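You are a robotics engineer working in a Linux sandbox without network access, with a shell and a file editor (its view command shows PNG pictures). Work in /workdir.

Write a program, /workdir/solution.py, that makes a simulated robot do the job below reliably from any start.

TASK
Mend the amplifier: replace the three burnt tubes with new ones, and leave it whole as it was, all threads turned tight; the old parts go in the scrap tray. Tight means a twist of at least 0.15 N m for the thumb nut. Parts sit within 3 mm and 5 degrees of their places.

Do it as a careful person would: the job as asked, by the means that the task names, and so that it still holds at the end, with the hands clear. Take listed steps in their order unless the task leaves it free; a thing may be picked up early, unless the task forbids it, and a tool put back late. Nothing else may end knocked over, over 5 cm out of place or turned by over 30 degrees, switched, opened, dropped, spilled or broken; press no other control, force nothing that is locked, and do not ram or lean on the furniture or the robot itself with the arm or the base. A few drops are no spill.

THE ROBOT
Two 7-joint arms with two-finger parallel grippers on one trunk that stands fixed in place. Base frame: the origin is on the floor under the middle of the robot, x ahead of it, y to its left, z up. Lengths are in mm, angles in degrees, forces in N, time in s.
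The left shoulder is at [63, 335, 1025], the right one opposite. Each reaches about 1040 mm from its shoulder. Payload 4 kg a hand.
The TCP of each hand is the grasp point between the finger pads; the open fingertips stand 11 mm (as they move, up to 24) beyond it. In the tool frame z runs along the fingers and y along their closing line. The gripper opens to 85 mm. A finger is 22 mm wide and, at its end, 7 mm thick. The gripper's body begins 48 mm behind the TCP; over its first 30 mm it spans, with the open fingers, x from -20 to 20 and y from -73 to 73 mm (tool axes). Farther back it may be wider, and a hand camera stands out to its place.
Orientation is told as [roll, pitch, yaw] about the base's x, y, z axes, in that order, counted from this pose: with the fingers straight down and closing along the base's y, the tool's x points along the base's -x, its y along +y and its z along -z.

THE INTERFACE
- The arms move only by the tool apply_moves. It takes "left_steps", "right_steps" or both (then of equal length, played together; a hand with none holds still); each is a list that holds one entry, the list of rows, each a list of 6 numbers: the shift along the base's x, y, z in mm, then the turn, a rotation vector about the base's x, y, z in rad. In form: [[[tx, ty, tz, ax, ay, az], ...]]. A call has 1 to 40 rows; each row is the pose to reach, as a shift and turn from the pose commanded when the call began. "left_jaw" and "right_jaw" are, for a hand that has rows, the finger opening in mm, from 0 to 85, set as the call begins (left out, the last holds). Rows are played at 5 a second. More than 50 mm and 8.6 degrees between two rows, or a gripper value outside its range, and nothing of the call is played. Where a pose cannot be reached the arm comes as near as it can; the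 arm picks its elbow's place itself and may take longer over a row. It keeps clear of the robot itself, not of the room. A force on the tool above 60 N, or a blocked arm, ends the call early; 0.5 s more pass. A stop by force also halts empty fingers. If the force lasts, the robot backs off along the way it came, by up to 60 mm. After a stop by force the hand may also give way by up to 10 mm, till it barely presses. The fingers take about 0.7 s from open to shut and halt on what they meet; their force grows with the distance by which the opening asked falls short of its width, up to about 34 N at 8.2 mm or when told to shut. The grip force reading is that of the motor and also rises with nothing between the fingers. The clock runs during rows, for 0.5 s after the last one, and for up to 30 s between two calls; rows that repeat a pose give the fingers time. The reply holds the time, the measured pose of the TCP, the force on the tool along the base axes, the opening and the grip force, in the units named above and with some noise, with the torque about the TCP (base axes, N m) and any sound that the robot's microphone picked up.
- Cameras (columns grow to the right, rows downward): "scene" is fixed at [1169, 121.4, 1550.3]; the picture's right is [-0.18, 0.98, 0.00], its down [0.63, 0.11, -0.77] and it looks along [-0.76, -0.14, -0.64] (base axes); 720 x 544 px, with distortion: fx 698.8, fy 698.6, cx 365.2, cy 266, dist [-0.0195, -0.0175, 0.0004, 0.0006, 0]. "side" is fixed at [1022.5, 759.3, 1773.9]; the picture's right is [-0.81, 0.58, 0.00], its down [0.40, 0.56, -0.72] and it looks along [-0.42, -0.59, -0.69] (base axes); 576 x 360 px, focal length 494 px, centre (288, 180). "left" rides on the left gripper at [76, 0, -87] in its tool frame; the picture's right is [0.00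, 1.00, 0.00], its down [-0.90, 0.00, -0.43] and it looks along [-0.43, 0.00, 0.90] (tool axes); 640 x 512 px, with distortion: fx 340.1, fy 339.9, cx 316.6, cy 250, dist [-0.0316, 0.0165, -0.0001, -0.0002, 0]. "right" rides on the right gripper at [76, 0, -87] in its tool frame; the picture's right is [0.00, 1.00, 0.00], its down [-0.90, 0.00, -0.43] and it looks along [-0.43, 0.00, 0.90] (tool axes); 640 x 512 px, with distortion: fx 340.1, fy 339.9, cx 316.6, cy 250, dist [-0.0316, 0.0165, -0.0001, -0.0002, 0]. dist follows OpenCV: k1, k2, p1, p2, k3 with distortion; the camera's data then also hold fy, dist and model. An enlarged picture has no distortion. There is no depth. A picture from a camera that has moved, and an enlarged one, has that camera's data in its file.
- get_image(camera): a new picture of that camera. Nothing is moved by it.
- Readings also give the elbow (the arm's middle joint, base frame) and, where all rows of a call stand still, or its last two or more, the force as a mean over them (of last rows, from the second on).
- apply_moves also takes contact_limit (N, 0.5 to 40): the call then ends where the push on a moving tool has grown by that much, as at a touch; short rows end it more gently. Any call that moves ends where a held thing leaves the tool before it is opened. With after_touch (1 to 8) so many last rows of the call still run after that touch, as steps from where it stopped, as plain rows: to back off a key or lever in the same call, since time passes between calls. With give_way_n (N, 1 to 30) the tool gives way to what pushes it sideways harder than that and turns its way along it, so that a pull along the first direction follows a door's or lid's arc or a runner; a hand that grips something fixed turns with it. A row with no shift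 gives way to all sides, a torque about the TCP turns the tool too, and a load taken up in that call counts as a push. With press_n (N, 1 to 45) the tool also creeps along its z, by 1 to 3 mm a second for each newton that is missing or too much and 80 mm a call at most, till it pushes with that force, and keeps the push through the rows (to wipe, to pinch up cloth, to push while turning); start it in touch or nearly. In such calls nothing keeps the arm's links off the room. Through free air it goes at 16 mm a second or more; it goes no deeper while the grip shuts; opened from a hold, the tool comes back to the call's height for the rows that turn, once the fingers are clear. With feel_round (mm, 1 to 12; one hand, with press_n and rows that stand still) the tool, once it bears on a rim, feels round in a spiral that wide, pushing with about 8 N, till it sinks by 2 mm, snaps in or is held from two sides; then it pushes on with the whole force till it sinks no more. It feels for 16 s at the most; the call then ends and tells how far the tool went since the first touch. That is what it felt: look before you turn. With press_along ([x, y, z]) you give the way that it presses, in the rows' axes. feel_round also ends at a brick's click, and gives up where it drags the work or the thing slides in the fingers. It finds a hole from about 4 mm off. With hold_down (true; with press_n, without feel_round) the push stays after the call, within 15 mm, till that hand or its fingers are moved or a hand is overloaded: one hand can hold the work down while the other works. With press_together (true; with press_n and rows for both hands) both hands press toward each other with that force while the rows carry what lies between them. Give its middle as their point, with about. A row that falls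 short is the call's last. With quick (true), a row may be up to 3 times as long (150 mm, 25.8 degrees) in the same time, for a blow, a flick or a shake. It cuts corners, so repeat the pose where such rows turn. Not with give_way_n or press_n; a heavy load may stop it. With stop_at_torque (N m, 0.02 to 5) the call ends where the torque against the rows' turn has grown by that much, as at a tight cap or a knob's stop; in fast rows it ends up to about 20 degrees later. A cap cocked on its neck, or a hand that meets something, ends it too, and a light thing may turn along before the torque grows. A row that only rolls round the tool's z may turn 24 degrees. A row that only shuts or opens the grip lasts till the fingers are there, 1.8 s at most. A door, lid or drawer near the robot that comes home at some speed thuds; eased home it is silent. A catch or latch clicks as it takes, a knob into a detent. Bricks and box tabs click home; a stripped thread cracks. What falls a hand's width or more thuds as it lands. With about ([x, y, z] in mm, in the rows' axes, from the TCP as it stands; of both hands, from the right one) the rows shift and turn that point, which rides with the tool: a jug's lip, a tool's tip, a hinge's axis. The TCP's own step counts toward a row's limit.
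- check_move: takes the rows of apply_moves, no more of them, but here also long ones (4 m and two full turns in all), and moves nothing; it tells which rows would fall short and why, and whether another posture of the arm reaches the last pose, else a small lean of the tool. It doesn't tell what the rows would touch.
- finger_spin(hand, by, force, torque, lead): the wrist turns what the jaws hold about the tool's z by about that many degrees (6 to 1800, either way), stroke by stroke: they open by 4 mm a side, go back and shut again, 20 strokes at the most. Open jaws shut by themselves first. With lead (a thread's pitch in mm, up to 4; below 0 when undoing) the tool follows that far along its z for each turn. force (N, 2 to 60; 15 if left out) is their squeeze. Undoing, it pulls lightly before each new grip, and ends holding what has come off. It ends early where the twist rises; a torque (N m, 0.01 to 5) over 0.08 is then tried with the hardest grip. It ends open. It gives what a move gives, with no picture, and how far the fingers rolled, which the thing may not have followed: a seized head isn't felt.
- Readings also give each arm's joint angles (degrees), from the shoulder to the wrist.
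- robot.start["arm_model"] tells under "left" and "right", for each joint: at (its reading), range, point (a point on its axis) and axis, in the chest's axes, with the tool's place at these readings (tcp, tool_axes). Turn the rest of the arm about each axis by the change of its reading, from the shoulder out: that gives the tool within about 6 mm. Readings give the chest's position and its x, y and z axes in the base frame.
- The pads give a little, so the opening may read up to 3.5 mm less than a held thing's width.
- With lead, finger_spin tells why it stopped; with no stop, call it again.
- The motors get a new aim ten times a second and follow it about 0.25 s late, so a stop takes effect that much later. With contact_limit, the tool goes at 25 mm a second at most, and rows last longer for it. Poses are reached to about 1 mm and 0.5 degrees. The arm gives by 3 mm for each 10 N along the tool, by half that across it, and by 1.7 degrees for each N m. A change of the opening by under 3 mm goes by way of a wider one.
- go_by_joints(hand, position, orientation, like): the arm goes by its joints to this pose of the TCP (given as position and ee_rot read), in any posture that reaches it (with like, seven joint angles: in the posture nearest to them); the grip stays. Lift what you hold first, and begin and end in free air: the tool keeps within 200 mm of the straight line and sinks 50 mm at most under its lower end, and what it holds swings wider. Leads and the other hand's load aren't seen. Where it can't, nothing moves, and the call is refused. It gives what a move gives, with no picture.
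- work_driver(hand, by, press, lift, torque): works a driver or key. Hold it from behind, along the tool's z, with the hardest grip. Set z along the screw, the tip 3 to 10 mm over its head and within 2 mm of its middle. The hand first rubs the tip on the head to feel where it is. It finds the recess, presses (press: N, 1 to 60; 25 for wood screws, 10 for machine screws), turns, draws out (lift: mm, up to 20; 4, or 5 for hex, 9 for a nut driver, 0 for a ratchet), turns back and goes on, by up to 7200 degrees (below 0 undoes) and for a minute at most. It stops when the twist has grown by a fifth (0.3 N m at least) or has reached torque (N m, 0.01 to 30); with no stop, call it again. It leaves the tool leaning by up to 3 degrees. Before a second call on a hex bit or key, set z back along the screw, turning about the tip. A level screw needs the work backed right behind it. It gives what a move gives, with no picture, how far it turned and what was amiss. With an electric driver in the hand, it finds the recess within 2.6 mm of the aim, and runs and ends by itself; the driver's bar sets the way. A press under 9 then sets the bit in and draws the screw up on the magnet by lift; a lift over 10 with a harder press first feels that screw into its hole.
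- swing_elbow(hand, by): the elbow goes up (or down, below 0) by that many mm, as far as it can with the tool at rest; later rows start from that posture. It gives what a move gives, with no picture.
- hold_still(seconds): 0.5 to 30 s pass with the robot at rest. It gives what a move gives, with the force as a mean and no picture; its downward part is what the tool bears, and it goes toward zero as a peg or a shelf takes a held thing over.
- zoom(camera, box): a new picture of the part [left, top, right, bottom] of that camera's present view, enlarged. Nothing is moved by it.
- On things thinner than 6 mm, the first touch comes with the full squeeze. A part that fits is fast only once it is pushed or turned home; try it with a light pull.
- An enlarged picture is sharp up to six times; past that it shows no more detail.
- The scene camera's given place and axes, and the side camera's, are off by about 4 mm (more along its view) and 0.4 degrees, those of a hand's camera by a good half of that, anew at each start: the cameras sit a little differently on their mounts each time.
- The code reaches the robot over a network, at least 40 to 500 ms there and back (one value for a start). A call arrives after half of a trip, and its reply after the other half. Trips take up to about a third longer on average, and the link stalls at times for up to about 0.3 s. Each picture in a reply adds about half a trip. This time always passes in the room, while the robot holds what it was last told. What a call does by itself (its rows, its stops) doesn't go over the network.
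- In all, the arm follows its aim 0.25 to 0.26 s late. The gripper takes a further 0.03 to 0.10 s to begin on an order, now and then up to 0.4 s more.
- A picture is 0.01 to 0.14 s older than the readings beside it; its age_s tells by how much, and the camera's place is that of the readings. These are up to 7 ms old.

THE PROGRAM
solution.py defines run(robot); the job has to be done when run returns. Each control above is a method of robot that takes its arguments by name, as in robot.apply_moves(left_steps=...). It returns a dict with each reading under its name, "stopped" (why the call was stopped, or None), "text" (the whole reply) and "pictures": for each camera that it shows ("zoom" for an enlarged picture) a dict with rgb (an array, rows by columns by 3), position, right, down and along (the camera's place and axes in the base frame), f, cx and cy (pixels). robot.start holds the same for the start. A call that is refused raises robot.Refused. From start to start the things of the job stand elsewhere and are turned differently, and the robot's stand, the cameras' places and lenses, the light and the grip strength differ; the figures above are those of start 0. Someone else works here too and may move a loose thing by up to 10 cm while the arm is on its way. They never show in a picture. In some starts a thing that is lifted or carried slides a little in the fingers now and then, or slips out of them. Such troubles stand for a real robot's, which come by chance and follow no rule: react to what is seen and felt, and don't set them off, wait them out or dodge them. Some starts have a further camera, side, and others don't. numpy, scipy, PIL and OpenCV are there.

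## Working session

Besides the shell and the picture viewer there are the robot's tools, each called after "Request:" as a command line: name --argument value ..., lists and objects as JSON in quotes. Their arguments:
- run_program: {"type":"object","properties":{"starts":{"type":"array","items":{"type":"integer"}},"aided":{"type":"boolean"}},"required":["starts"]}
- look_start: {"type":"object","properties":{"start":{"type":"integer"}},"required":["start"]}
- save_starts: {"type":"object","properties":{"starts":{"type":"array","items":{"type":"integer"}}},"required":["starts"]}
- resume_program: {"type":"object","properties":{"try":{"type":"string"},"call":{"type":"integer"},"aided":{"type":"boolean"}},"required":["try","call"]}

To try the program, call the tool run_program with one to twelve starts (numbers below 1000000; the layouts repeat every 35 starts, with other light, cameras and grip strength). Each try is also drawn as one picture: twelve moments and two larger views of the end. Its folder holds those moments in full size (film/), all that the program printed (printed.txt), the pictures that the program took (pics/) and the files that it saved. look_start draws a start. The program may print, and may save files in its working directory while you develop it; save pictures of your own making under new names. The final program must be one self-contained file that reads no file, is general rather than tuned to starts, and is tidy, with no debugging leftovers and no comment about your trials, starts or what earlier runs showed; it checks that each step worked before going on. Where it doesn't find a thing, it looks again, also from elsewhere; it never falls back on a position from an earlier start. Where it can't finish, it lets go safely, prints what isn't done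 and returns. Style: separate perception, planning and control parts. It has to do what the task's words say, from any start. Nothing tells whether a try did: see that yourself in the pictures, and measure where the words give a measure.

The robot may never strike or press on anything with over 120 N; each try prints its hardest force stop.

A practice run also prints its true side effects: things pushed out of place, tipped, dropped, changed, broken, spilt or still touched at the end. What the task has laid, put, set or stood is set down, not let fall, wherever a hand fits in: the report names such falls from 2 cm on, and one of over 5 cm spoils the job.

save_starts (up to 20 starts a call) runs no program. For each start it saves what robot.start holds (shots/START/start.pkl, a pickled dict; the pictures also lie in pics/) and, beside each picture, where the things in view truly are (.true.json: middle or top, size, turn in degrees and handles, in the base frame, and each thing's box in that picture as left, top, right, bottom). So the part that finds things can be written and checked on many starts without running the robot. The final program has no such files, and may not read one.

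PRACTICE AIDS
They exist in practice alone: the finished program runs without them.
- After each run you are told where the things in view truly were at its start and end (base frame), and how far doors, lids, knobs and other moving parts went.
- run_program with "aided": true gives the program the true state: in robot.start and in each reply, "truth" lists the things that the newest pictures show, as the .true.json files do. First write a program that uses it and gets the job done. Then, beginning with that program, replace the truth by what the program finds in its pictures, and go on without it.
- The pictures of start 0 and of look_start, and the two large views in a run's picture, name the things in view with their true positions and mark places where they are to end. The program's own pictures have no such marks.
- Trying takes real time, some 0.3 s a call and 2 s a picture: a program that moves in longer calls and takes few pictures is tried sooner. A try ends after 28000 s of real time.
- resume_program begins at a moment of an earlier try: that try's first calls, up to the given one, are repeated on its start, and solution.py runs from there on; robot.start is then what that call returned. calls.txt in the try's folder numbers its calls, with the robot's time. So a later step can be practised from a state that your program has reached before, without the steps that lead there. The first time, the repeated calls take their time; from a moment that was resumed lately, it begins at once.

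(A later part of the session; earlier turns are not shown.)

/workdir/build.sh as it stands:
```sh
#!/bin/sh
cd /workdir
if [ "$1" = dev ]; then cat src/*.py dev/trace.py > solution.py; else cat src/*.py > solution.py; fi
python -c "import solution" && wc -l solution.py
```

```bash
cd /workdir && cat src/52_look.py src/54_job.py
```

```text
class Lookout:
    """Takes the hands' cameras round the bench and keeps the scene up to date."""

    # A camera's place (x, y, z), the tool's yaw and its lean; y counts from the shoulder or from the stud.
    OVERLOOKS = [(420, -35, 1230, 10, 10), (400, -275, 1230, -20, 10)]
    SCANS = {"right": [(650, -200, 1130, 75, 20)],
             "left": [(420, 430, 1110, 15, 18), (420, 230, 1110, 5, 18), (660, 330, 1120, -80, 10),
                      (620, 540, 1110, -90, 10), (620, 170, 1130, 90, 10)]}
    HALVES = ([0, 20, 330, 284], [310, 20, 640, 284])

    def __init__(self, crew, planner):
        self.crew, self.planner, self.scene = crew, planner, planner.scene
        self.sought, self.hard_to_see = {}, set()

    # ---- The first look round

    def stand_at(self, hand, x, y, z, yaw, lean):
        R = tool_axes(yaw, lean)
        pose = Pose([x, y, z] - R @ CAMERA_ON_TOOL.p, R)
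        for _ in range(15):
            if hand.arm.comfort([pose]) < 3:
                pose = pose.shifted(15 * unit((hand.arm.shoulder - pose.p) * [1, 1, 0]))
        self.reaches(hand, pose)

    def overlook(self, hand):
        views, side = [], hand.arm.outward
        for x, y, z, yaw, lean in self.OVERLOOKS:
            self.stand_at(hand, x, hand.arm.shoulder[1] + side * y, z, side * yaw, lean)
            views.append(hand.picture())
        return views

    def circle(self, hand, guard):
        """Views of the guard with the hand turned four ways."""
        views = []
        for yaw in guard.pose.yaw + hand.arm.outward * np.array([90, 0, -90, 180]):
            poses = (self.planner.vantage(hand.arm, hand.opening, None, guard.pose.p, 200, [], [], [yaw + off])
                     for off in (0, 20, -20, 40, -40))
            if any(pose and self.reaches(hand, pose) for pose in poses):
                hand.force()
                views.append(hand.picture())
        return views

    def spot_guard(self):
        """The guard is the easiest thing to find. Gives it, and the hand that saw it with its far and near views."""
        far = []
        for hand in self.crew.hands:
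            far += self.overlook(hand)
            plan = Floorplan(far, (400, -400), (820, 400))
            for levels in ((0,), (-32, -24, -16, -8, 8, 16, 24, 32)):
                tops = [self.scene.level + level + GUARD_LEVEL for level in levels]
                for guess in plan.search(GUARD, [Pose([0, 0, z], yawed(yaw)) for z in tops for yaw in range(-60, 61, 3)], 2, 40.0):
                    self.scene.put(Thing(AMPLIFIER, self.scene.put(guess).pose @ GUARD_SEAT.inverse()))
                    near = self.circle(hand, guess)
                    guard = calibrate(hand.mount, guess, near, [], known=False)
                    if guard.support > PLAIN_TO_SEE:
                        return guard, hand, far, near
                    hand.mount.error = Pose([0, 0, 0])
        self.scene.things.clear()
        raise Missing("the amplifier was not found")

    def survey(self):
        """Find the things of the job, and learn how each camera sits on its hand."""
        for hand in self.crew.hands:
            hand.mount = Mount()
        guard, first, far, near = self.spot_guard()
        self.place_amplifier(guard, near)
        sharp = []
        for hand in sorted(self.crew.hands, key=lambda hand: hand is not first):
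            near = near if hand is first else self.circle(hand, guard)
            for x, y, z, yaw, lean in self.SCANS[hand.name]:
                self.stand_at(hand, x, guard.pose.p[1] + y, z, yaw, lean)
                far.append(hand.picture())
                sharp += [hand.picture(box) for box in self.HALVES]
            seen = calibrate(hand.mount, guard, near, [view for view in far + sharp if view.mount is hand.mount], hand is not first)
            if seen.support < PLAIN_TO_SEE:
                raise Trouble(f"the {hand.name} camera does not agree with itself about the guard")
            if hand is first:
                guard = seen
                self.place_amplifier(guard, near)
            hand.mount.bias = guard.pose.p - seen.pose.p
        self.read_bench(far, sharp)

    def place_amplifier(self, guard, views):
        self.scene.level = guard.pose.p[2] - GUARD_LEVEL
        ways = [Thing(AMPLIFIER, guard.pose @ Pose([0, 0, 0], yawed(yaw)) @ GUARD_SEAT.inverse()) for yaw in (0, 180)]
        base = max(ways, key=lambda way: fit(way, views, (1, 1, 0, 0, 0, 1), (1.5, 1), others=[guard]).support)
        self.scene.put(base)
        for shape, pose in [(GUARD, GUARD_SEAT), (NUT, NUT_SEAT), (RECTIFIER.burnt, seat(RECTIFIER_SOCKET)), (POWER.burnt, seat(POWER_SOCKET)),
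                            *zip((SOUND_PREAMP.new, PREAMP.burnt), map(seat, PREAMP_SOCKETS))]:
            self.scene.put(Thing(shape, base.pose @ pose))

    def read_bench(self, far, sharp):
        scene, y = self.scene, self.scene[AMPLIFIER].pose.p[1]
        plan = Floorplan(far, (400, y - 440), (900, y + 620), scene.without())
        bench = plan.lattice(scene.level, 2)[18:90]
        for hand in self.crew.hands:
            hand.mount.learn_wood(np.vstack([view.colours(bench)[view.sees(bench)] for view in far if view.mount is hand.mount]))
        scene.relief = Relief(plan, scene.level)
        for shape in (TRAY, HOLDER):
            found = best_of(find(shape, plan, far + sharp, [scene.level], scene.without()))
            if found and found.support > LIKELY:
                scene.put(found)
            elif shape is TRAY:
                self.sought[shape] = []
        levels = [scene.level] + [scene.level + 14.0] * (HOLDER in scene)
        for thorough, kind in itertools.product((False, True), KINDS):
            if kind.new not in scene:
                leads = [lead for lead in find(kind.new, plan, sharp, levels, scene.without(), thorough) if lead.support > LIKELY]
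                self.sought[kind.new] = [lead.middle for lead in leads]
                if leads:
                    scene.put(leads[0])
        for shape in (AMPLIFIER, TRAY, HOLDER):
            if shape in scene:
                scene.relief.erase(scene[shape])
        for view in far + sharp:
            view.release()

    # ---- Looking again

    def around(self, point, size, distance, count, others):
        """Views of a place from several sides, by the hand that is better placed for it."""
        def bother(hand):
            return np.linalg.norm(point - hand.arm.shoulder) + 70 * (hand in self.crew.parked) + 150 * bool(hand.load)

        views, eyes = [], []
        for hand in sorted(self.crew.hands, key=bother):
            for _ in range(count + 2):
                pose = len(views) < count and self.planner.vantage(hand.arm, hand.opening, hand.load, point, distance, eyes, others)
                if pose:
                    eyes.append(eye_of(pose))
                    if self.reaches(hand, pose):
                        views.append(hand.look(point, size))
        return views

    def reaches(self, hand, pose):
        """Go to a viewpoint; gives whether the arm got there."""
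        try:
            self.crew.travel(hand, pose)
        except Astray:
            raise
        except Trouble:
            return False
        return True

    def search(self, shape, point, size, distance):
        """Where a shape may be round this point, best first."""
        others = self.scene.without(shape, *(rider.shape for rider in self.scene.riders(shape)))
        views = self.around(point, size, distance, 3, others)
        plan = Floorplan(views, point - size / 2, point + size / 2, others)
        levels = self.scene.levels_near(point, size / 2) if shape.round or shape is GUARD else [self.scene.level]
        found = find(self.scene.looks_of(shape)[0], plan, views, levels, others, thorough=True) if views else []
        return [Thing(shape, thing.pose, thing.support) for thing in found]

    def leads_to(self, shape):
        """The places to look at closely: the suspected ones, then what a wider and wider search turns up, faint leads last."""
        suspected, faint = self.sought[shape], []
        yield from suspected
        centre = suspected[0] if suspected else self.scene[HOLDER if shape.kind and HOLDER in self.scene else AMPLIFIER].middle
        y = self.scene[AMPLIFIER].pose.p[1]
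        tiles = [np.array([x, y + dy, self.scene.level + 25]) for x in (550, 730) for dy in range(-330, 551, 220)]
        tiles.sort(key=lambda tile: np.linalg.norm(tile - centre))
        for tile in [np.r_[centre[:2], self.scene.level + 35]] + tiles:
            leads = self.search(shape, tile, 270 + 2 * shape.extent, 290)[:3]
            faint += [lead for lead in leads if lead.support <= LIKELY]
            yield from (lead.middle for lead in leads if lead.support > LIKELY)
        yield from (lead.middle for lead in sorted(faint, key=lambda lead: -lead.support)[:8])

    def make_sure(self, shape):
        """If a thing is being sought, find it. A weak likeness counts only after the whole bench was searched."""
        if shape not in self.sought:
            return self.scene[shape]
        best = Thing(shape, Pose([0, 0, 0]))
        for point in self.leads_to(shape):
            best = best_of([best, *self.search(shape, point, 90 + 2 * shape.extent, 200 + shape.extent / 2)])
            if best.support > SURE_FROM_NEAR:
                break
        if best.support < LAST_RESORT:
            self.scene.drop(shape)
            raise Missing(f"the {shape.name} was not found")
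        if shape in self.scene and self.scene[shape].overlaps(best) and self.scene[shape].support < 0:
            self.hard_to_see.add(shape)
        del self.sought[shape]
        self.scene.relief.erase(best)
        return self.scene.move(best)

    def recheck(self, hand, shape):
        """Look at a thing from where the hand is, and correct its place."""
        thing, (looks, parts) = self.scene[shape], self.scene.looks_of(shape)
        others = self.scene.without(shape, *parts) + ([hand.carried()] if hand.load else [])
        seen = confirm(Thing(looks, thing.pose), [hand.look(thing.middle, 2 * shape.extent + 30)], others)
        if seen.support > STILL_THERE:
            self.hard_to_see.discard(shape)
            self.scene.move(Thing(shape, seen.pose, seen.support))
        elif shape not in self.hard_to_see:
            thing.support = -1.0
            raise Astray(shape, thing.middle)

    def check_load(self, hand):
        """Look at what the hand holds, and correct how it sits between the fingers."""
        load = hand.carried()
        view = hand.look(load.middle, 2 * load.shape.extent + 25)
        seen = find_in_hand(Thing(load.shape, view.tool @ hand.load.pose), view, self.scene.without())
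        if seen.support > LIKELY:
            hand.load = Thing(load.shape, view.tool.inverse() @ seen.pose)

    def measure(self, hand, shape):
        """Where a part sits on the amplifier, with its height and tilt, seen from two sides."""
        thing, others = self.scene[shape], self.scene.without(shape)
        views = self.around(thing.middle, 2 * shape.extent + 40, 190, 2, others)
        guesses = [Thing(shape, thing.pose.raised(z)) for z in (0, 4, 8)]
        return best_of(fit(guess, views, (3, 3, 4, 4, 4, 2), (3, 2, 1.5, 1, 0.7), others=others) for guess in guesses)

    def tell_preamps_apart(self):
        """Of the two small tubes, the one with the white top is burnt."""
        pair = [self.scene[SOUND_PREAMP.new], self.scene[PREAMP.burnt]]
        others = self.scene.without(*(tube.shape for tube in pair))
        views = self.around((pair[0].middle + pair[1].middle) / 2 + 20 * UP, 110, 200, 2, others)
        sound, burnt = (cap_brightness(tube, views, others) for tube in pair)
        if not abs(sound - burnt) > 0.1 * max(sound, burnt):
            raise Trouble("it cannot be told which preamp tube is burnt")
        if sound > burnt:
            for tube, other in zip(pair, pair[::-1]):
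                self.scene.put(Thing(tube.shape, other.pose))

    def review_tray(self):
        """Old tubes roll about in the tray; see where they have come to rest."""
        tray = self.scene[TRAY]
        scrap = [thing.shape for thing in self.scene.riders(TRAY) if thing.shape.kind]
        views = self.around(tray.middle, 220, 250, 2, self.scene.without(TRAY, *scrap))
        self.scene.put(best_of([tray, refine(tray, views, self.scene.without(TRAY))]))
        plan = Floorplan(views, tray.middle - 110, tray.middle + 110)
        for count, shape in enumerate(scrap):
            others = self.scene.without(*scrap[count:])
            found = best_of(find(shape, plan, views, [self.scene.level + TRAY_FLOOR], others))
            if found and self.scene.is_on(found, TRAY):
                self.scene.put(found)


class Handler:
    """Picks things up, carries them and sets them down."""

    def __init__(self, crew, planner, lookout):
        self.crew, self.planner, self.lookout, self.scene = crew, planner, lookout, planner.scene

    def plan(self, shape, goals, holds=None):
        """A hand, a hold and a stance to take a thing to one of the goals; None where there is no way."""
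        thing = self.lookout.make_sure(shape)
        hands = {hand.arm: hand for hand in self.crew.hands if not hand.load}
        arms = {arm: 1.0 * (hand in self.crew.parked) for arm, hand in hands.items()}
        plan = self.planner.transfer(arms, thing, holds or holds_of(shape), goals)
        return plan and (hands[plan[0]], *plan[1:])

    def approach(self, hand, shape, stance):
        """Bring the open fingers round a thing, after a last look at it from above."""
        thing = self.scene[shape]
        self.crew.travel(hand, self.planner.hover(hand.arm, stance.tool, thing, False), [stance.tool], stance.jaw)
        in_socket = shape.kind and self.scene.is_on(thing, AMPLIFIER) and thing.tilt < 3
        self.lookout.recheck(hand, AMPLIFIER if in_socket else shape)
        tool = self.scene[shape].pose @ thing.pose.inverse() @ stance.tool
        hover = hand.pose
        if hand.feel(hand.arm.within_reach(tool.raised(40)), tool.raised(20), tool) and hand.pose.gap(tool)[0] > 2.5:
            hand.glide(hover, speed=60.0)
            raise Astray(shape, thing.middle)
        hand.settle(tool)

    def grasp(self, hand, shape, hold, stance):
        self.approach(hand, shape, stance)
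        hand.stay(jaw=0)
        if not -3.5 < hand.opening - width_of(shape, hold.grip) < 2.0:
            hand.stay(jaw=stance.jaw)
            hand.rise(70)
            raise Astray(shape, self.scene[shape].middle)
        self.lift(hand, shape, hold.grip)

    def lift(self, hand, shape, grip):
        hand.load = Thing(shape, grip)
        self.scene.drop(shape)
        if hand.feel(hand.pose.raised(20), hand.arm.within_reach(hand.pose.raised(32)), speed=20.0, limit=25.0):
            self.release(hand, hand.opening + 10)
            raise Trouble(f"the {shape.name} does not come free")

    def carry(self, shape, goals):
        """Have a thing in hand just above one of the goals. Gives the hand and its stance at that goal."""
        if not self.crew.holder_of(shape):
            plan = self.plan(shape, goals)
            if not plan:
                raise Trouble(f"no way was found to take hold of the {shape.name}")
            self.grasp(plan[0], shape, *plan[1:])
        hand = self.crew.holder_of(shape)
        for _ in range(3):
            planned = self.planner.best_stance(hand.arm, shape, hand.load.pose, goals)
            if not planned:
                break
            there = Thing(shape, planned.goal.world(self.scene))
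            self.crew.travel(hand, self.planner.hover(hand.arm, planned.tool, there, True), [planned.tool])
            if planned.goal.base:
                self.lookout.recheck(hand, planned.goal.base)
            self.lookout.check_load(hand)
            stance = self.planner.stance(hand.arm, shape, hand.load.pose, planned.goal, 60.0)
            if stance and max(stance.tool.gap(planned.tool)) < 12:
                return hand, stance
        raise Trouble(f"the {shape.name} cannot be put in its place as it is held")

    def lower(self, hand, stance, start, end, limit, speed=10.0):
        """Come down on a stance from start mm above it till there is a touch. Gives the height that is left."""
        if not hand.feel(hand.arm.within_reach(stance.tool.raised(max(start, 30))), stance.tool.raised(start)):
            hand.settle(stance.tool.raised(start))
            hand.feel(stance.tool.raised(end), speed=speed, limit=limit)
        return self.height(hand, stance)

    @staticmethod
    def height(hand, stance):
        return hand.pose.p[2] - stance.tool.p[2]

    def set_down(self, shape, goals, too_high=6.0):
        hand, stance = self.carry(shape, goals)
        if not -7.0 < self.lower(hand, stance, 12, -9, 3.0) < too_high:
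            hand.rise(40)
            raise Trouble(f"the {shape.name} did not come down where it should")
        self.release(hand, stance.jaw, stance.goal.world(self.scene))

    def release(self, hand, jaw, pose=None):
        thing, hand.load = hand.carried(), None
        self.scene.put(Thing(thing.shape, pose or thing.pose))
        hand.stay(jaw=jaw)
        hand.rise(60)

    def put_aside(self, hand):
        """Get rid of a load safely; at worst it is lowered onto the bare bench just as it is held."""
        shape, spots = hand.load.shape, []
        for goals in self.planner.places_aside(shape, hand.carried().middle):
            spots += [goal.pose for goal in goals if not goal.base]
            try:
                return self.set_down(shape, goals)
            except Astray:
                raise
            except Trouble:
                continue
        if spots:
            self.crew.travel(hand, hand.arm.within_reach(Pose(spots[0].at_height(self.scene.level + 170).p, TOOL_DOWN)))
        if not spots or not hand.feel(hand.pose.at_height(self.scene.level), limit=3.0):
            raise Trouble(f"there is no safe place for the {shape.name}")
        self.release(hand, hand.opening + 14)
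        self.lookout.sought[shape] = [self.scene[shape].middle]


class Repair:
    """The steps of the job. Each goes by what the scene holds, so it can be begun again after a mishap."""

    TRIES = 6
    NUT_THREAD, NUT_PITCH, TIGHT = 6.0, 1.0, 0.25
    UPRIGHT_HOLD = holds_of(NUT)[0]

    def __init__(self, robot):
        self.scene = Scene(BENCH_LEVEL)
        self.planner = Planner(self.scene)
        self.crew = Crew(robot, self.planner)
        self.lookout = Lookout(self.crew, self.planner)
        self.handler = Handler(self.crew, self.planner, self.lookout)
        self.sockets = {RECTIFIER: RECTIFIER_SOCKET, POWER: POWER_SOCKET}
        self.undone = []

    def run(self):
        if self.attempt("find the amplifier", self.lookout.survey) and self.attempt("take off the thumb nut", self.take_off_nut):
            if self.attempt("take off the guard", self.take_off_guard):
                self.change_tubes()
            if self.attempt("put the guard back", self.put_on_guard):
                self.attempt("screw the thumb nut tight", self.put_on_nut)
        for hand in self.crew.hands:
            self.attempt(f"take the {hand.name} hand clear", self.crew.park, hand)
        print("\n".join(["Not done:"] + self.undone) if self.undone else "The amplifier is mended.")

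    def attempt(self, what, step, *arguments):
        """Try a step till it works. If it does not, note that and free the hands."""
        reason = None
        for count in range(self.TRIES):
            try:
                for base in (AMPLIFIER, TRAY):
                    if base in self.scene:
                        self.lookout.make_sure(base)
                step(*arguments)
                return True
            except Astray as astray:
                self.lookout.sought[astray.shape], reason = [astray.near], astray
            except Missing as missing:
                reason = missing
                break
            except Trouble as trouble:
                reason = trouble
                if count % 2:
                    self.free_hands()
        self.free_hands()
        self.undone.append(f"{what}: {reason}")
        return False

    def free_hands(self):
        for hand in self.crew.hands:
            try:
                if hand.load:
                    self.handler.put_aside(hand)
            except Astray as astray:
                self.lookout.sought[astray.shape] = [astray.near]
            except Trouble as trouble:
                print(f"The {hand.name} hand could not let go: {trouble}")

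    def sits_at(self, shape, place, within=2.5):
        """Whether a thing is believed to be at this place of the amplifier."""
        if self.crew.holder_of(shape):
            return False
        pose = self.scene[AMPLIFIER].pose.inverse() @ self.lookout.make_sure(shape).pose
        return np.linalg.norm(pose.p - place.p) < within and angle_between(pose.axis, place.axis) < 4

    def check_seat(self, hand, shape, place):
        """Look whether a part that was let go sits where it belongs."""
        seen = self.lookout.measure(hand, shape)
        if seen.support < STILL_THERE:
            raise Astray(shape, seen.middle)
        self.scene.put(seen)
        if not self.sits_at(shape, place):
            raise Trouble(f"the {shape.name} does not sit in its place")
        self.scene.put(Thing(shape, self.scene[AMPLIFIER].pose @ place))

    # ---- The thumb nut

    def take_off_nut(self):
        if self.sits_at(NUT, NUT_SEAT, self.NUT_THREAD + 3):
            self.unscrew()
        self.handler.set_down(NUT, self.planner.nut_rests())

    def straddle_nut(self, goals):
        """Put the open fingers of a hand that can take the nut to a goal straight round it on its stud."""
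        plan = self.handler.plan(NUT, goals, [self.UPRIGHT_HOLD])
        if not plan:
            raise Trouble("no hand reaches the thumb nut")
        self.handler.approach(plan[0], NUT, plan[2])
        return plan[0]

    def spin_nut(self, hand, way, **options):
        """A few turns; the fingers first go to a height at which they cannot miss the nut or rub on the guard."""
        lowest = (self.scene[AMPLIFIER].pose @ NUT_SEAT @ self.UPRIGHT_HOLD.grip.inverse()).p
        z = np.clip(hand.pose.p[2], lowest[2], lowest[2] + self.NUT_THREAD + 1)
        hand.settle(Pose(self.scene[NUT].pose.at_height(z).p, turn_onto(hand.pose.axis, -UP) @ hand.pose.R))
        return hand.call("finger_spin", hand=hand.name, by=1800 * way, lead=self.NUT_PITCH * way, **options)["stopped"] or ""

    def unscrew(self):
        hand = self.straddle_nut(self.planner.nut_rests())
        for count in range(9):
            stopped = self.spin_nut(hand, -1, force=20 if count < 4 else 34)
            if stopped or count > 2:
                hand.stay(jaw=0)
                if hand.opening > width_of(NUT) - 3.5 and not hand.feel(hand.pose.raised(8), speed=8.0, limit=4.0):
                    return self.handler.lift(hand, NUT, self.UPRIGHT_HOLD.grip)
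                hand.stay(jaw=width_of(NUT) + 12)
        hand.rise(60)
        raise Trouble("the thumb nut does not come off")

    def put_on_nut(self):
        if not self.sits_at(NUT, NUT_SEAT, self.NUT_THREAD + 3):
            self.start_nut()
        hand = self.straddle_nut([Goal(AMPLIFIER, NUT_SEAT)])
        tight = any("torque asked for" in self.spin_nut(hand, 1, force=20, torque=self.TIGHT) and self.resists(hand) for _ in range(8))
        hand.stay(jaw=width_of(NUT) + 18)
        hand.rise(60)
        self.scene.put(Thing(NUT, self.scene[AMPLIFIER].pose @ NUT_SEAT))
        if not tight:
            raise Trouble("the thumb nut does not get tight")
        self.check_seat(hand, NUT, NUT_SEAT)

    def start_nut(self):
        """Sink the nut over the plain tip of the stud till it meets the thread."""
        for _ in range(3):
            hand, stance = self.handler.carry(NUT, [Goal(AMPLIFIER, NUT_SEAT)])
            if self.handler.lower(hand, stance, 24, 1, 3.0) > self.NUT_THREAD + 3.5:
                hand.feel_round(4, 6)
            if self.handler.height(hand, stance) < self.NUT_THREAD + 3.5:
                return self.handler.release(hand, stance.jaw, stance.goal.world(self.scene).raised(self.NUT_THREAD))
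            hand.rise(30)
        raise Trouble("the thumb nut does not go onto its stud")

    def resists(self, hand):
        """Whether the nut stands up to more than the twist that counts as tight."""
        hand.stay(jaw=0)
        start = hand.pose
        turns = [Pose(start.p, yawed(-1.5 * count) @ start.R) for count in range(1, 21)]
        stopped = hand.play(start, turns, stop_at_torque=self.TIGHT + 0.03) or ""
        hand.stay(jaw=width_of(NUT) + 12)
        return "torque grew" in stopped

    # ---- The guard

    def take_off_guard(self):
        self.handler.set_down(GUARD, GUARD_RESTS)

    def put_on_guard(self):
        if self.sits_at(GUARD, GUARD_SEAT):
            return
        for _ in range(3):
            hand, stance = self.handler.carry(GUARD, [Goal(AMPLIFIER, GUARD_SEAT)])
            self.handler.lower(hand, stance, 27, -4, 4.0, 15.0)
            for _ in range(3):
                if self.handler.height(hand, stance) > 3:
                    hand.feel_round(4, 8)
            if self.handler.height(hand, stance) < 4:
                self.handler.release(hand, stance.jaw, stance.goal.world(self.scene))
                return self.check_seat(hand, GUARD, GUARD_SEAT)
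            hand.rise(30)
        raise Trouble("the guard does not go onto its posts")

    # ---- The tubes

    def change_tubes(self):
        if self.attempt("tell which preamp tube is burnt", self.lookout.tell_preamps_apart):
            self.sockets[PREAMP] = min(PREAMP_SOCKETS, key=lambda along: abs(along - self.scene[AMPLIFIER].pose.local(self.scene[PREAMP.burnt].middle)[1]))
        empty = [kind for kind in self.sockets if self.attempt(f"scrap the {kind.burnt.name}", self.scrap, kind.burnt)]
        for kind in sorted(empty, key=self.hardship):
            self.attempt(f"put in the {kind.new.name}", self.put_in, kind)

    def hardship(self, kind):
        """Standing tubes go first: they may hide or hem in the others."""
        return (self.scene[kind.new].tilt > 5) - self.scene[kind.new].support if kind.new in self.scene else 2.0

    def scrap(self, shape):
        self.lookout.make_sure(TRAY)
        if self.crew.holder_of(shape) or not self.scene.is_on(self.lookout.make_sure(shape), TRAY):
            self.handler.set_down(shape, self.planner.tray_goals(shape), too_high=35.0)
            pins = self.scene[shape].pose
            self.scene.put(Thing(shape, Pose(pins.p, yawed(bearing(pins.axis)) @ spin([0, 1, 0], 90))))
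            self.lookout.review_tray()

    def put_in(self, kind):
        shape, place = kind.new, seat(self.sockets[kind])
        if self.sits_at(shape, place):
            return
        goals = [Goal(AMPLIFIER, place)]
        if not self.crew.holder_of(shape):
            self.make_handy(shape, goals)
        for _ in range(3):
            hand, stance = self.handler.carry(shape, goals)
            if self.plug_in(hand, stance):
                self.handler.release(hand, stance.jaw, stance.goal.world(self.scene))
                return self.check_seat(hand, shape, place)
            hand.rise(30, speed=25.0)
        raise Trouble(f"the {shape.name} does not go into its socket")

    def make_handy(self, shape, goals):
        """A tube that no hold takes to its socket is stood up first, or else laid with its top toward the robot."""
        stand, lay = [np.eye(3)], [yawed(yaw) @ spin([0, 1, 0], 92) for yaw in (150, 180, 210)]
        for _ in range(3):
            if self.handler.plan(shape, goals):
                return
            places = (self.planner.bench_goals(shape, self.scene[shape].middle, turns) for turns in (stand, lay))
            self.handler.set_down(shape, next((spots for spots in places if self.handler.plan(shape, spots)), []))
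            self.lookout.sought[shape] = [self.scene[shape].middle]

    def plug_in(self, hand, stance):
        """Push the held tube home. Gives whether it then stands up to a light pull."""
        if self.handler.lower(hand, stance, 14, -2, 4.0, 8.0) > 4:
            hand.feel_round(5, 12)
        push_home = functools.partial(hand.feel, hand.pose.raised(-10), speed=7.0, limit=12.0)
        push_home()
        if self.handler.height(hand, stance) > 4:
            return False
        home = hand.pose
        for _ in range(5):
            hand.play(home, [home.raised(0.8)] * 2)
            if hand.force()[2] < -2.0 or hand.pose.p[2] > home.p[2] + 1.5:
                break
        holds = hand.pose.p[2] < home.p[2] + 1.5
        push_home()
        return holds


def run(robot):
    Repair(robot).run()
```

```bash
cd /workdir && ./build.sh dev && ls runs | tr '\n' ' ' && cat dev/trace.py && cat dev/lab.py
```

```text
2267 solution.py
003_start0 004_start0 005_start0 006_start0 007_start0 008_start0 009_start1 009_start5 010_start1 010_start4 010_start9 011_start4 012_start0 012_start11 012_start13 012_start2 012_start21 012_start28 012_start31 012_start33 012_start34 012_start5 012_start6 012_start8 013_start1 013_start17 013_start22 013_start25 013_start26 013_start29 013_start4 013_start7 014_start17 014_start22 014_start25 014_start26 014_start29 014_start4 015_start0 015_start1 016_start0 016_start1 016_start19 016_start34 017_start0 017_start1 017_start13 017_start19 017_start2 017_start33 017_start34 017_start6 018_start37 018_start44 018_start46 018_start50 018_start54 018_start63 018_start65 018_start66 018_start68 018_start69 

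# ---------------- development only
import builtins, pickle, time, traceback
np.set_printoptions(precision=1, suppress=True, linewidth=200)
LOG = []; STATE = {"t": 0.0, "truth": [], "repair": None, "where": ""}
def log(*a):
    with open("log.txt", "a") as f: builtins.print(f"{STATE['t']:.0f}", *a, file=f)
def pk(t): return (t.shape.name, t.pose.p.copy(), t.pose.R.copy(), float(t.support))
def true_name(shape):
    if shape.kind: return ("burnt tube" if shape is shape.kind.burnt else "tube"), round(2 * shape.high[0])
    return {"guard": "tube guard", "amplifier": "headphone amplifier"}.get(shape.name, shape.name), None
def err(t):
    name, size = true_name(t.shape)
    c = [u for u in STATE["truth"] if u["name"] == name and (size is None or abs(u["size"][0] - size) < 1.1)]
    if not c: return ""
    u = min(c, key=lambda u: np.linalg.norm(u["centre"] - t.middle))
    m = t.pose.point([23.5, 0, 80]) if t.shape.name == "amplifier" else t.middle
    return f"ERR{m - u['centre']} tilt{u['tilt']}"
def st(t): return "None" if t is None else f"<{t.shape.name} {t.middle} tilt{t.tilt:.0f} b{bearing(t.pose.axis) if t.tilt > 5 else t.pose.yaw:.1f} s{t.support:.2f} {err(t)}>"
def wrap(owner, name, after=None, before=None):
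    old = owner[name] if isinstance(owner, dict) else getattr(owner, name)
    def new(*a, **k):
        if before: before(*a, **k)
        t0 = time.process_time()
        r = old(*a, **k)
        STATE["dt"] = time.process_time() - t0
        if after: after(r, *a, **k)
        return r
    if isinstance(owner, dict): owner[name] = new
    else: setattr(owner, name, new)
def called(r, hand, control, /, **k):
    STATE["t"] = r.get("time_s", STATE["t"])
    if r.get("truth") and r.get("pictures"): STATE["truth"] = [u for u in r["truth"] if "centre" in u]
    extra = [l for l in r["text"].split("\n") if l.startswith(("heard", "fingers rolled", "the left tool went", "the right tool went"))]
    s = r.get("stopped") or ""
    STATE["text"] = r["text"]
    if control == "check_move" and "every row" not in r["text"]: log("  CHECK", r["text"][:260].replace("\n", " "))
    if control == "go_by_joints": log("  JUMP", hand.name, hand.reading("joint angles"))
    if extra or (s and "changed by as much" not in s): log("  ", control, hand.name, extra, s[:110], hand.pose.p, hand.opening)
    if r.get("pictures") and control in ("zoom", "get_image"):
        pic = dict(next(iter(r["pictures"].values())))
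        pic["png"] = cv2.imencode(".png", pic.pop("rgb"))[1]
        stack = [f.name for f in traceback.extract_stack() if f.name not in ("new", "called", "call", "picture", "look", "<listcomp>", "<genexpr>")]
        pic.update(hand=hand.name, opening=hand.opening, truth=r.get("truth"), tag="/".join(stack[-3:]), t=STATE["t"], tool=(hand.pose.p, hand.pose.R),
                   load=hand.load and pk(hand.load), scene=[pk(t) for t in STATE["repair"].scene.things.values()], level=STATE["repair"].scene.level)
        LOG.append(pic)
wrap(Hand, "call", called)
G = globals()
wrap(G, "find", lambda r, shape, *a, **k: log(f" find#{len(LOG)} {STATE['dt']:.0f}s", shape.name, *map(st, r[:3])))
wrap(G, "confirm", lambda r, thing, views, o: traceback.extract_stack()[-3].name == "recheck" and log(f" confirm#{len(LOG) - 1}", st(r), "moved", r.pose.p - thing.pose.p))
wrap(G, "calibrate", lambda r, mount, g, near, far, known: log(" calibrate", len(near), st(r), mount.error.p, np.degrees(rotvec(mount.error.R)).round(2).tolist()))
wrap(G, "find_in_hand", lambda r, load, view, o: log(f" inhand#{len(LOG) - 1}", st(r), "foot", (r.pose.p - load.pose.p) @ view.tool.R, f"ang{load.pose.gap(r.pose)[1]:.1f}", "prior", err(load)))
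wrap(G, "cap_brightness", lambda r, tube, *a: log(" cap", tube.shape.name, r))
wrap(Lookout, "measure", lambda r, self, hand, shape: log(f" measure#{len(LOG)}", st(r), "local", self.scene[AMPLIFIER].pose.local(r.pose.p), f"{r.tilt:.1f}"))
wrap(Planner, "transfer", lambda r, self, arms, thing, holds, goals: log(f" plan {STATE['dt']:.0f}s", thing.shape.name, len(goals), r and (f"arm{r[0].outward:.0f} lean{angle_between(r[1].grip.axis, -UP):.0f} c{r[1].cost:.1f}+{r[2].cost:.1f} jaw{r[2].jaw:.0f} tilt{angle_between(r[2].tool.axis, -UP):.0f}")))
wrap(Handler, "carry", lambda r, self, shape, goals: log(" over", shape.name, r[0].name, r[1].tool.p, f"tilt{angle_between(r[1].tool.axis, -UP):.0f} c{r[1].cost:.1f} jaw{r[1].jaw:.0f} op{r[0].opening}", r[0].reading("joint angles").round()))
wrap(Handler, "approach", lambda r, self, hand, shape, stance: log(" at", shape.name, hand.name, hand.pose.p, hand.reading("joint angles").round()))
wrap(Handler, "lower", lambda r, self, hand, stance, *a, **k: log(" lowered", hand.pose.p - stance.tool.p))
wrap(Handler, "release", before=lambda self, hand, jaw, pose=None: log(" release", hand.load.shape.name, hand.carried().pose.p - pose.p if pose else "", hand.reading("ft_force")))
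wrap(Repair, "plug_in", lambda r, self, hand, stance: log(" plugged", r, hand.pose.p - stance.tool.p))
wrap(Repair, "resists", lambda r, self, hand: log(" resists", r, hand.reading("ft_torque").round(2).tolist()))
wrap(Repair, "attempt", lambda r, self, what, *a: r or log("FAILED", self.undone[-1]), lambda self, what, *a: log("STEP", what))
wrap(Hand, "glide", lambda r, self, *w, **k: r == "the arm fell short" and log("  SHORT", self.name, self.pose.p, w[-1].p, self.pose.gap(w[-1]), self.reading("joint angles"), STATE["text"][:400].replace("\n", " | ")))
def troubled(self, *a):
    Exception.__init__(self, *a); log("TROUBLE", type(self).__name__, *a, [f.name for f in traceback.extract_stack()[-7:-1] if f.name not in ("new", "__init__")])
Trouble.__init__ = troubled
def run(robot):
    repair = STATE["repair"] = Repair(robot)
    t0 = time.process_time()
    try:
        repair.run()
    except Exception:
        log(traceback.format_exc()); builtins.print("CRASH", traceback.format_exc()[-300:])
    finally:
        log("END cpu", time.process_time() - t0)
        pickle.dump((LOG, {h.name: (h.mount.error.p, h.mount.error.R, h.mount.bias, h.mount.wood) for h in repair.crew.hands}), open("log.pkl", "wb"))
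import sys,glob,time,os
sys.path.insert(0,'/workdir/dev')
from util import loadlog,sheet,save
for f in sorted(glob.glob('/workdir/src/*.py')):
    exec(compile(open(f).read(),f,'exec'))
np.set_printoptions(precision=2,suppress=True,linewidth=170)
def views_of(L,mounts,*tags,hand=None):
    o=[]
    for p in L:
        if p['tag'] in tags and hand in (None,p['hand']):
            v=View(p,mounts[p['hand']],p['opening']); v.pic=p; o.append(v)
    return o
def truth(pics,name,size=None,near=None):
    for p in pics:
        for t in p['truth'] or []:
            if t['name']==name and (size is None or t['size'][0]==size) and (near is None or near(t)): return t
def draw(view,things,zoom=1,crop=None,others=()):
    im=view.rgb.copy(); im=(255*(im/255.)**0.7).astype(np.uint8)
    im[view.clear()==0]=(im[view.clear()==0]*0.8+[0,0,40]).astype(np.uint8)
    im=cv2.resize(im,None,fx=zoom,fy=zoom,interpolation=cv2.INTER_CUBIC); al=[]
    for t in things:
        e=placed(t.outline(view,others),t.pose)
        if not len(e): continue
        tr=view.trace(e,1)[2]
        uv=(view.project(e[:,:3])[0]+0.5)*zoom-0.5; al.append(uv)
        for (u,v),q in zip(uv,tr): cv2.circle(im,(int(round(u)),int(round(v))),1 if zoom>1 else 0,(0,255,0) if q>0.3 else (255,0,255),-1)
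    if crop and al:
        al=np.vstack(al); c=(al.min(0)+al.max(0))/2; h=max(np.ptp(al,axis=0).max()*crop/2,20)
        im=cv2.getRectSubPix(im,(int(2*h),int(2*h)),tuple(map(float,c)))
    return im
RUNS=sorted(glob.glob('/workdir/runs/012_*')+glob.glob('/workdir/runs/013_*'))
import pickle
def calibrated(d):
    C=pickle.load(open('/workdir/dev/cal.pkl','rb'))[d]; M={}
    for h,(p,R) in C[0].items(): M[h]=Mount(); M[h].error=Pose(p,R)
    return loadlog(d),M,Pose(C[1]*[1,1,0]+[0,0,800],C[2])
def mean_ortho(items,xr,yr,res,plane):
    X,Y=np.meshgrid(np.arange(*xr,res),np.arange(*yr,res)); P=plane(X,Y); S=0;N=1e-3
    for v,pose in items:
        w=pose.point(P); m=v.sees(w)[...,None]; c=v.colours(w); S=S+c*m; N=N+m; v.release()
    return np.clip(255*(S/N/255)**0.7,0,255).astype(np.uint8)
from util import grid
KIND={32:RECTIFIER,30:POWER,21:PREAMP}
def rz_map(items,rs,zs,blur=0.15,shape=None,arc=80):
    S=0;N=1e-6
    for v,pose in items:
        eye=pose.local(v.camera.p); t=np.arctan2(eye[1],eye[0])+np.radians(np.linspace(-arc,arc,25))
        R,Z,T=np.meshgrid(rs,zs,t); P=pose.point(np.stack([R*np.cos(T),R*np.sin(T),Z],-1)); tan=np.stack([-np.sin(T),np.cos(T),0*T],-1)@pose.R.T
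        uv,dep=v.project(P); n=unit(v.project(P+0.1*tan)[0]-uv)[...,::-1]*[-1,1]
        f=sample(v.edge_field(blur*v.f[0]/np.median(dep)),uv); d=np.stack([n[...,0]**2-n[...,1]**2,2*n[...,0]*n[...,1]],-1)
        sz=np.linalg.norm(f,axis=-1)+1e-9; q=np.clip((f*d).sum(-1)/sz,0,1)**3*sz/(sz+0.05); m=v.sees(P)
        S=S+(q*m).sum(-1); N=N+m.sum(-1); v.release()
    return S/N
def rz_show(S,rs,zs,k=5,gain=None):
    im=cv2.applyColorMap(np.clip(S*255/(gain or S.max()),0,255).astype(np.uint8),cv2.COLORMAP_INFERNO)[::-1,:,::-1]
    im=cv2.resize(np.ascontiguousarray(im),None,fx=k,fy=k,interpolation=cv2.INTER_CUBIC)
    for r in range(int(np.ceil(rs[0])),int(rs[-1])+1):
        if r%5==0: u=int((r-rs[0])/(rs[1]-rs[0])*k+k/2); cv2.line(im,(u,0),(u,im.shape[0]),(0,110,110)); cv2.putText(im,str(r),(u,25),0,0.4,(0,255,0))
    for z in range(int(np.ceil(zs[0])),int(zs[-1])+1):
        if z%5==0: u=int((zs[-1]-z)/(zs[1]-zs[0])*k+k/2); cv2.line(im,(0,u),(im.shape[1],u),(0,110,110)); cv2.putText(im,str(z),(2,u),0,0.4,(0,255,0))
    return im
def peaks(S,rs,zs,n=10):
    m=(S==ndimage.maximum_filter(S,7)); i,j=np.nonzero(m); o=np.argsort(-S[i,j])[:n]
    return [(round(float(zs[i[k]]),2),round(float(rs[j[k]]),2),round(float(S[i[k],j[k]]),2)) for k in o]
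def standing(L,size):
    t=truth(L,'tube',size,lambda t:t['centre'][2]<870)
    if t is None or t['tilt']>3: return None
    return Pose([t['centre'][0],t['centre'][1],800 if t['foot_top_z'][0]<807 else 814])
def learn(L,M,A):
    X,Y=np.meshgrid(np.arange(470,760,4.),np.arange(A.p[1]-400,A.p[1]+580,4.)); P=np.stack([X,Y,800+0*X],-1)
    for h in M: M[h].learn_wood(np.vstack([v.colours(P)[v.sees(P)] for v in views_of(L,M,'scan','over',hand=h)]))
SHAPES={s.name:s for s in [GUARD,NUT,TRAY,HOLDER,AMPLIFIER,SOUND_PREAMP.new]+[k.new for k in KINDS]+[k.burnt for k in KINDS]}
def unpk(t): return Thing(SHAPES[t[0]],Pose(t[1],t[2]),t[3])
class Run:
    def __init__(s,d):
        s.d=d if d.startswith('/') else '/workdir/runs/'+d
        s.L,m=pickle.load(open(s.d+'/log.pkl','rb')); s.M={}
        for h,(p,R,b,w) in m.items():
            s.M[h]=Mount(); s.M[h].error=Pose(p,R); s.M[h].bias=b; s.M[h].wood=w
    def view(s,i):
        p=dict(s.L[i]); p['rgb']=cv2.imdecode(p['png'],1); v=View(p,s.M[p['hand']],p['opening']); v.pic=p; return v
    def scene(s,i):
        sc=Scene(s.L[i]['level'])
        for t in s.L[i]['scene']: sc.put(unpk(t))
        return sc
    def load(s,i):
        l=s.L[i]['load']
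        return l and Thing(SHAPES[l[0]],s.view(i).tool@Pose(l[1],l[2]))
    def tagged(s,*w): return [i for i,p in enumerate(s.L) if all(x in p['tag'] for x in w)]
```

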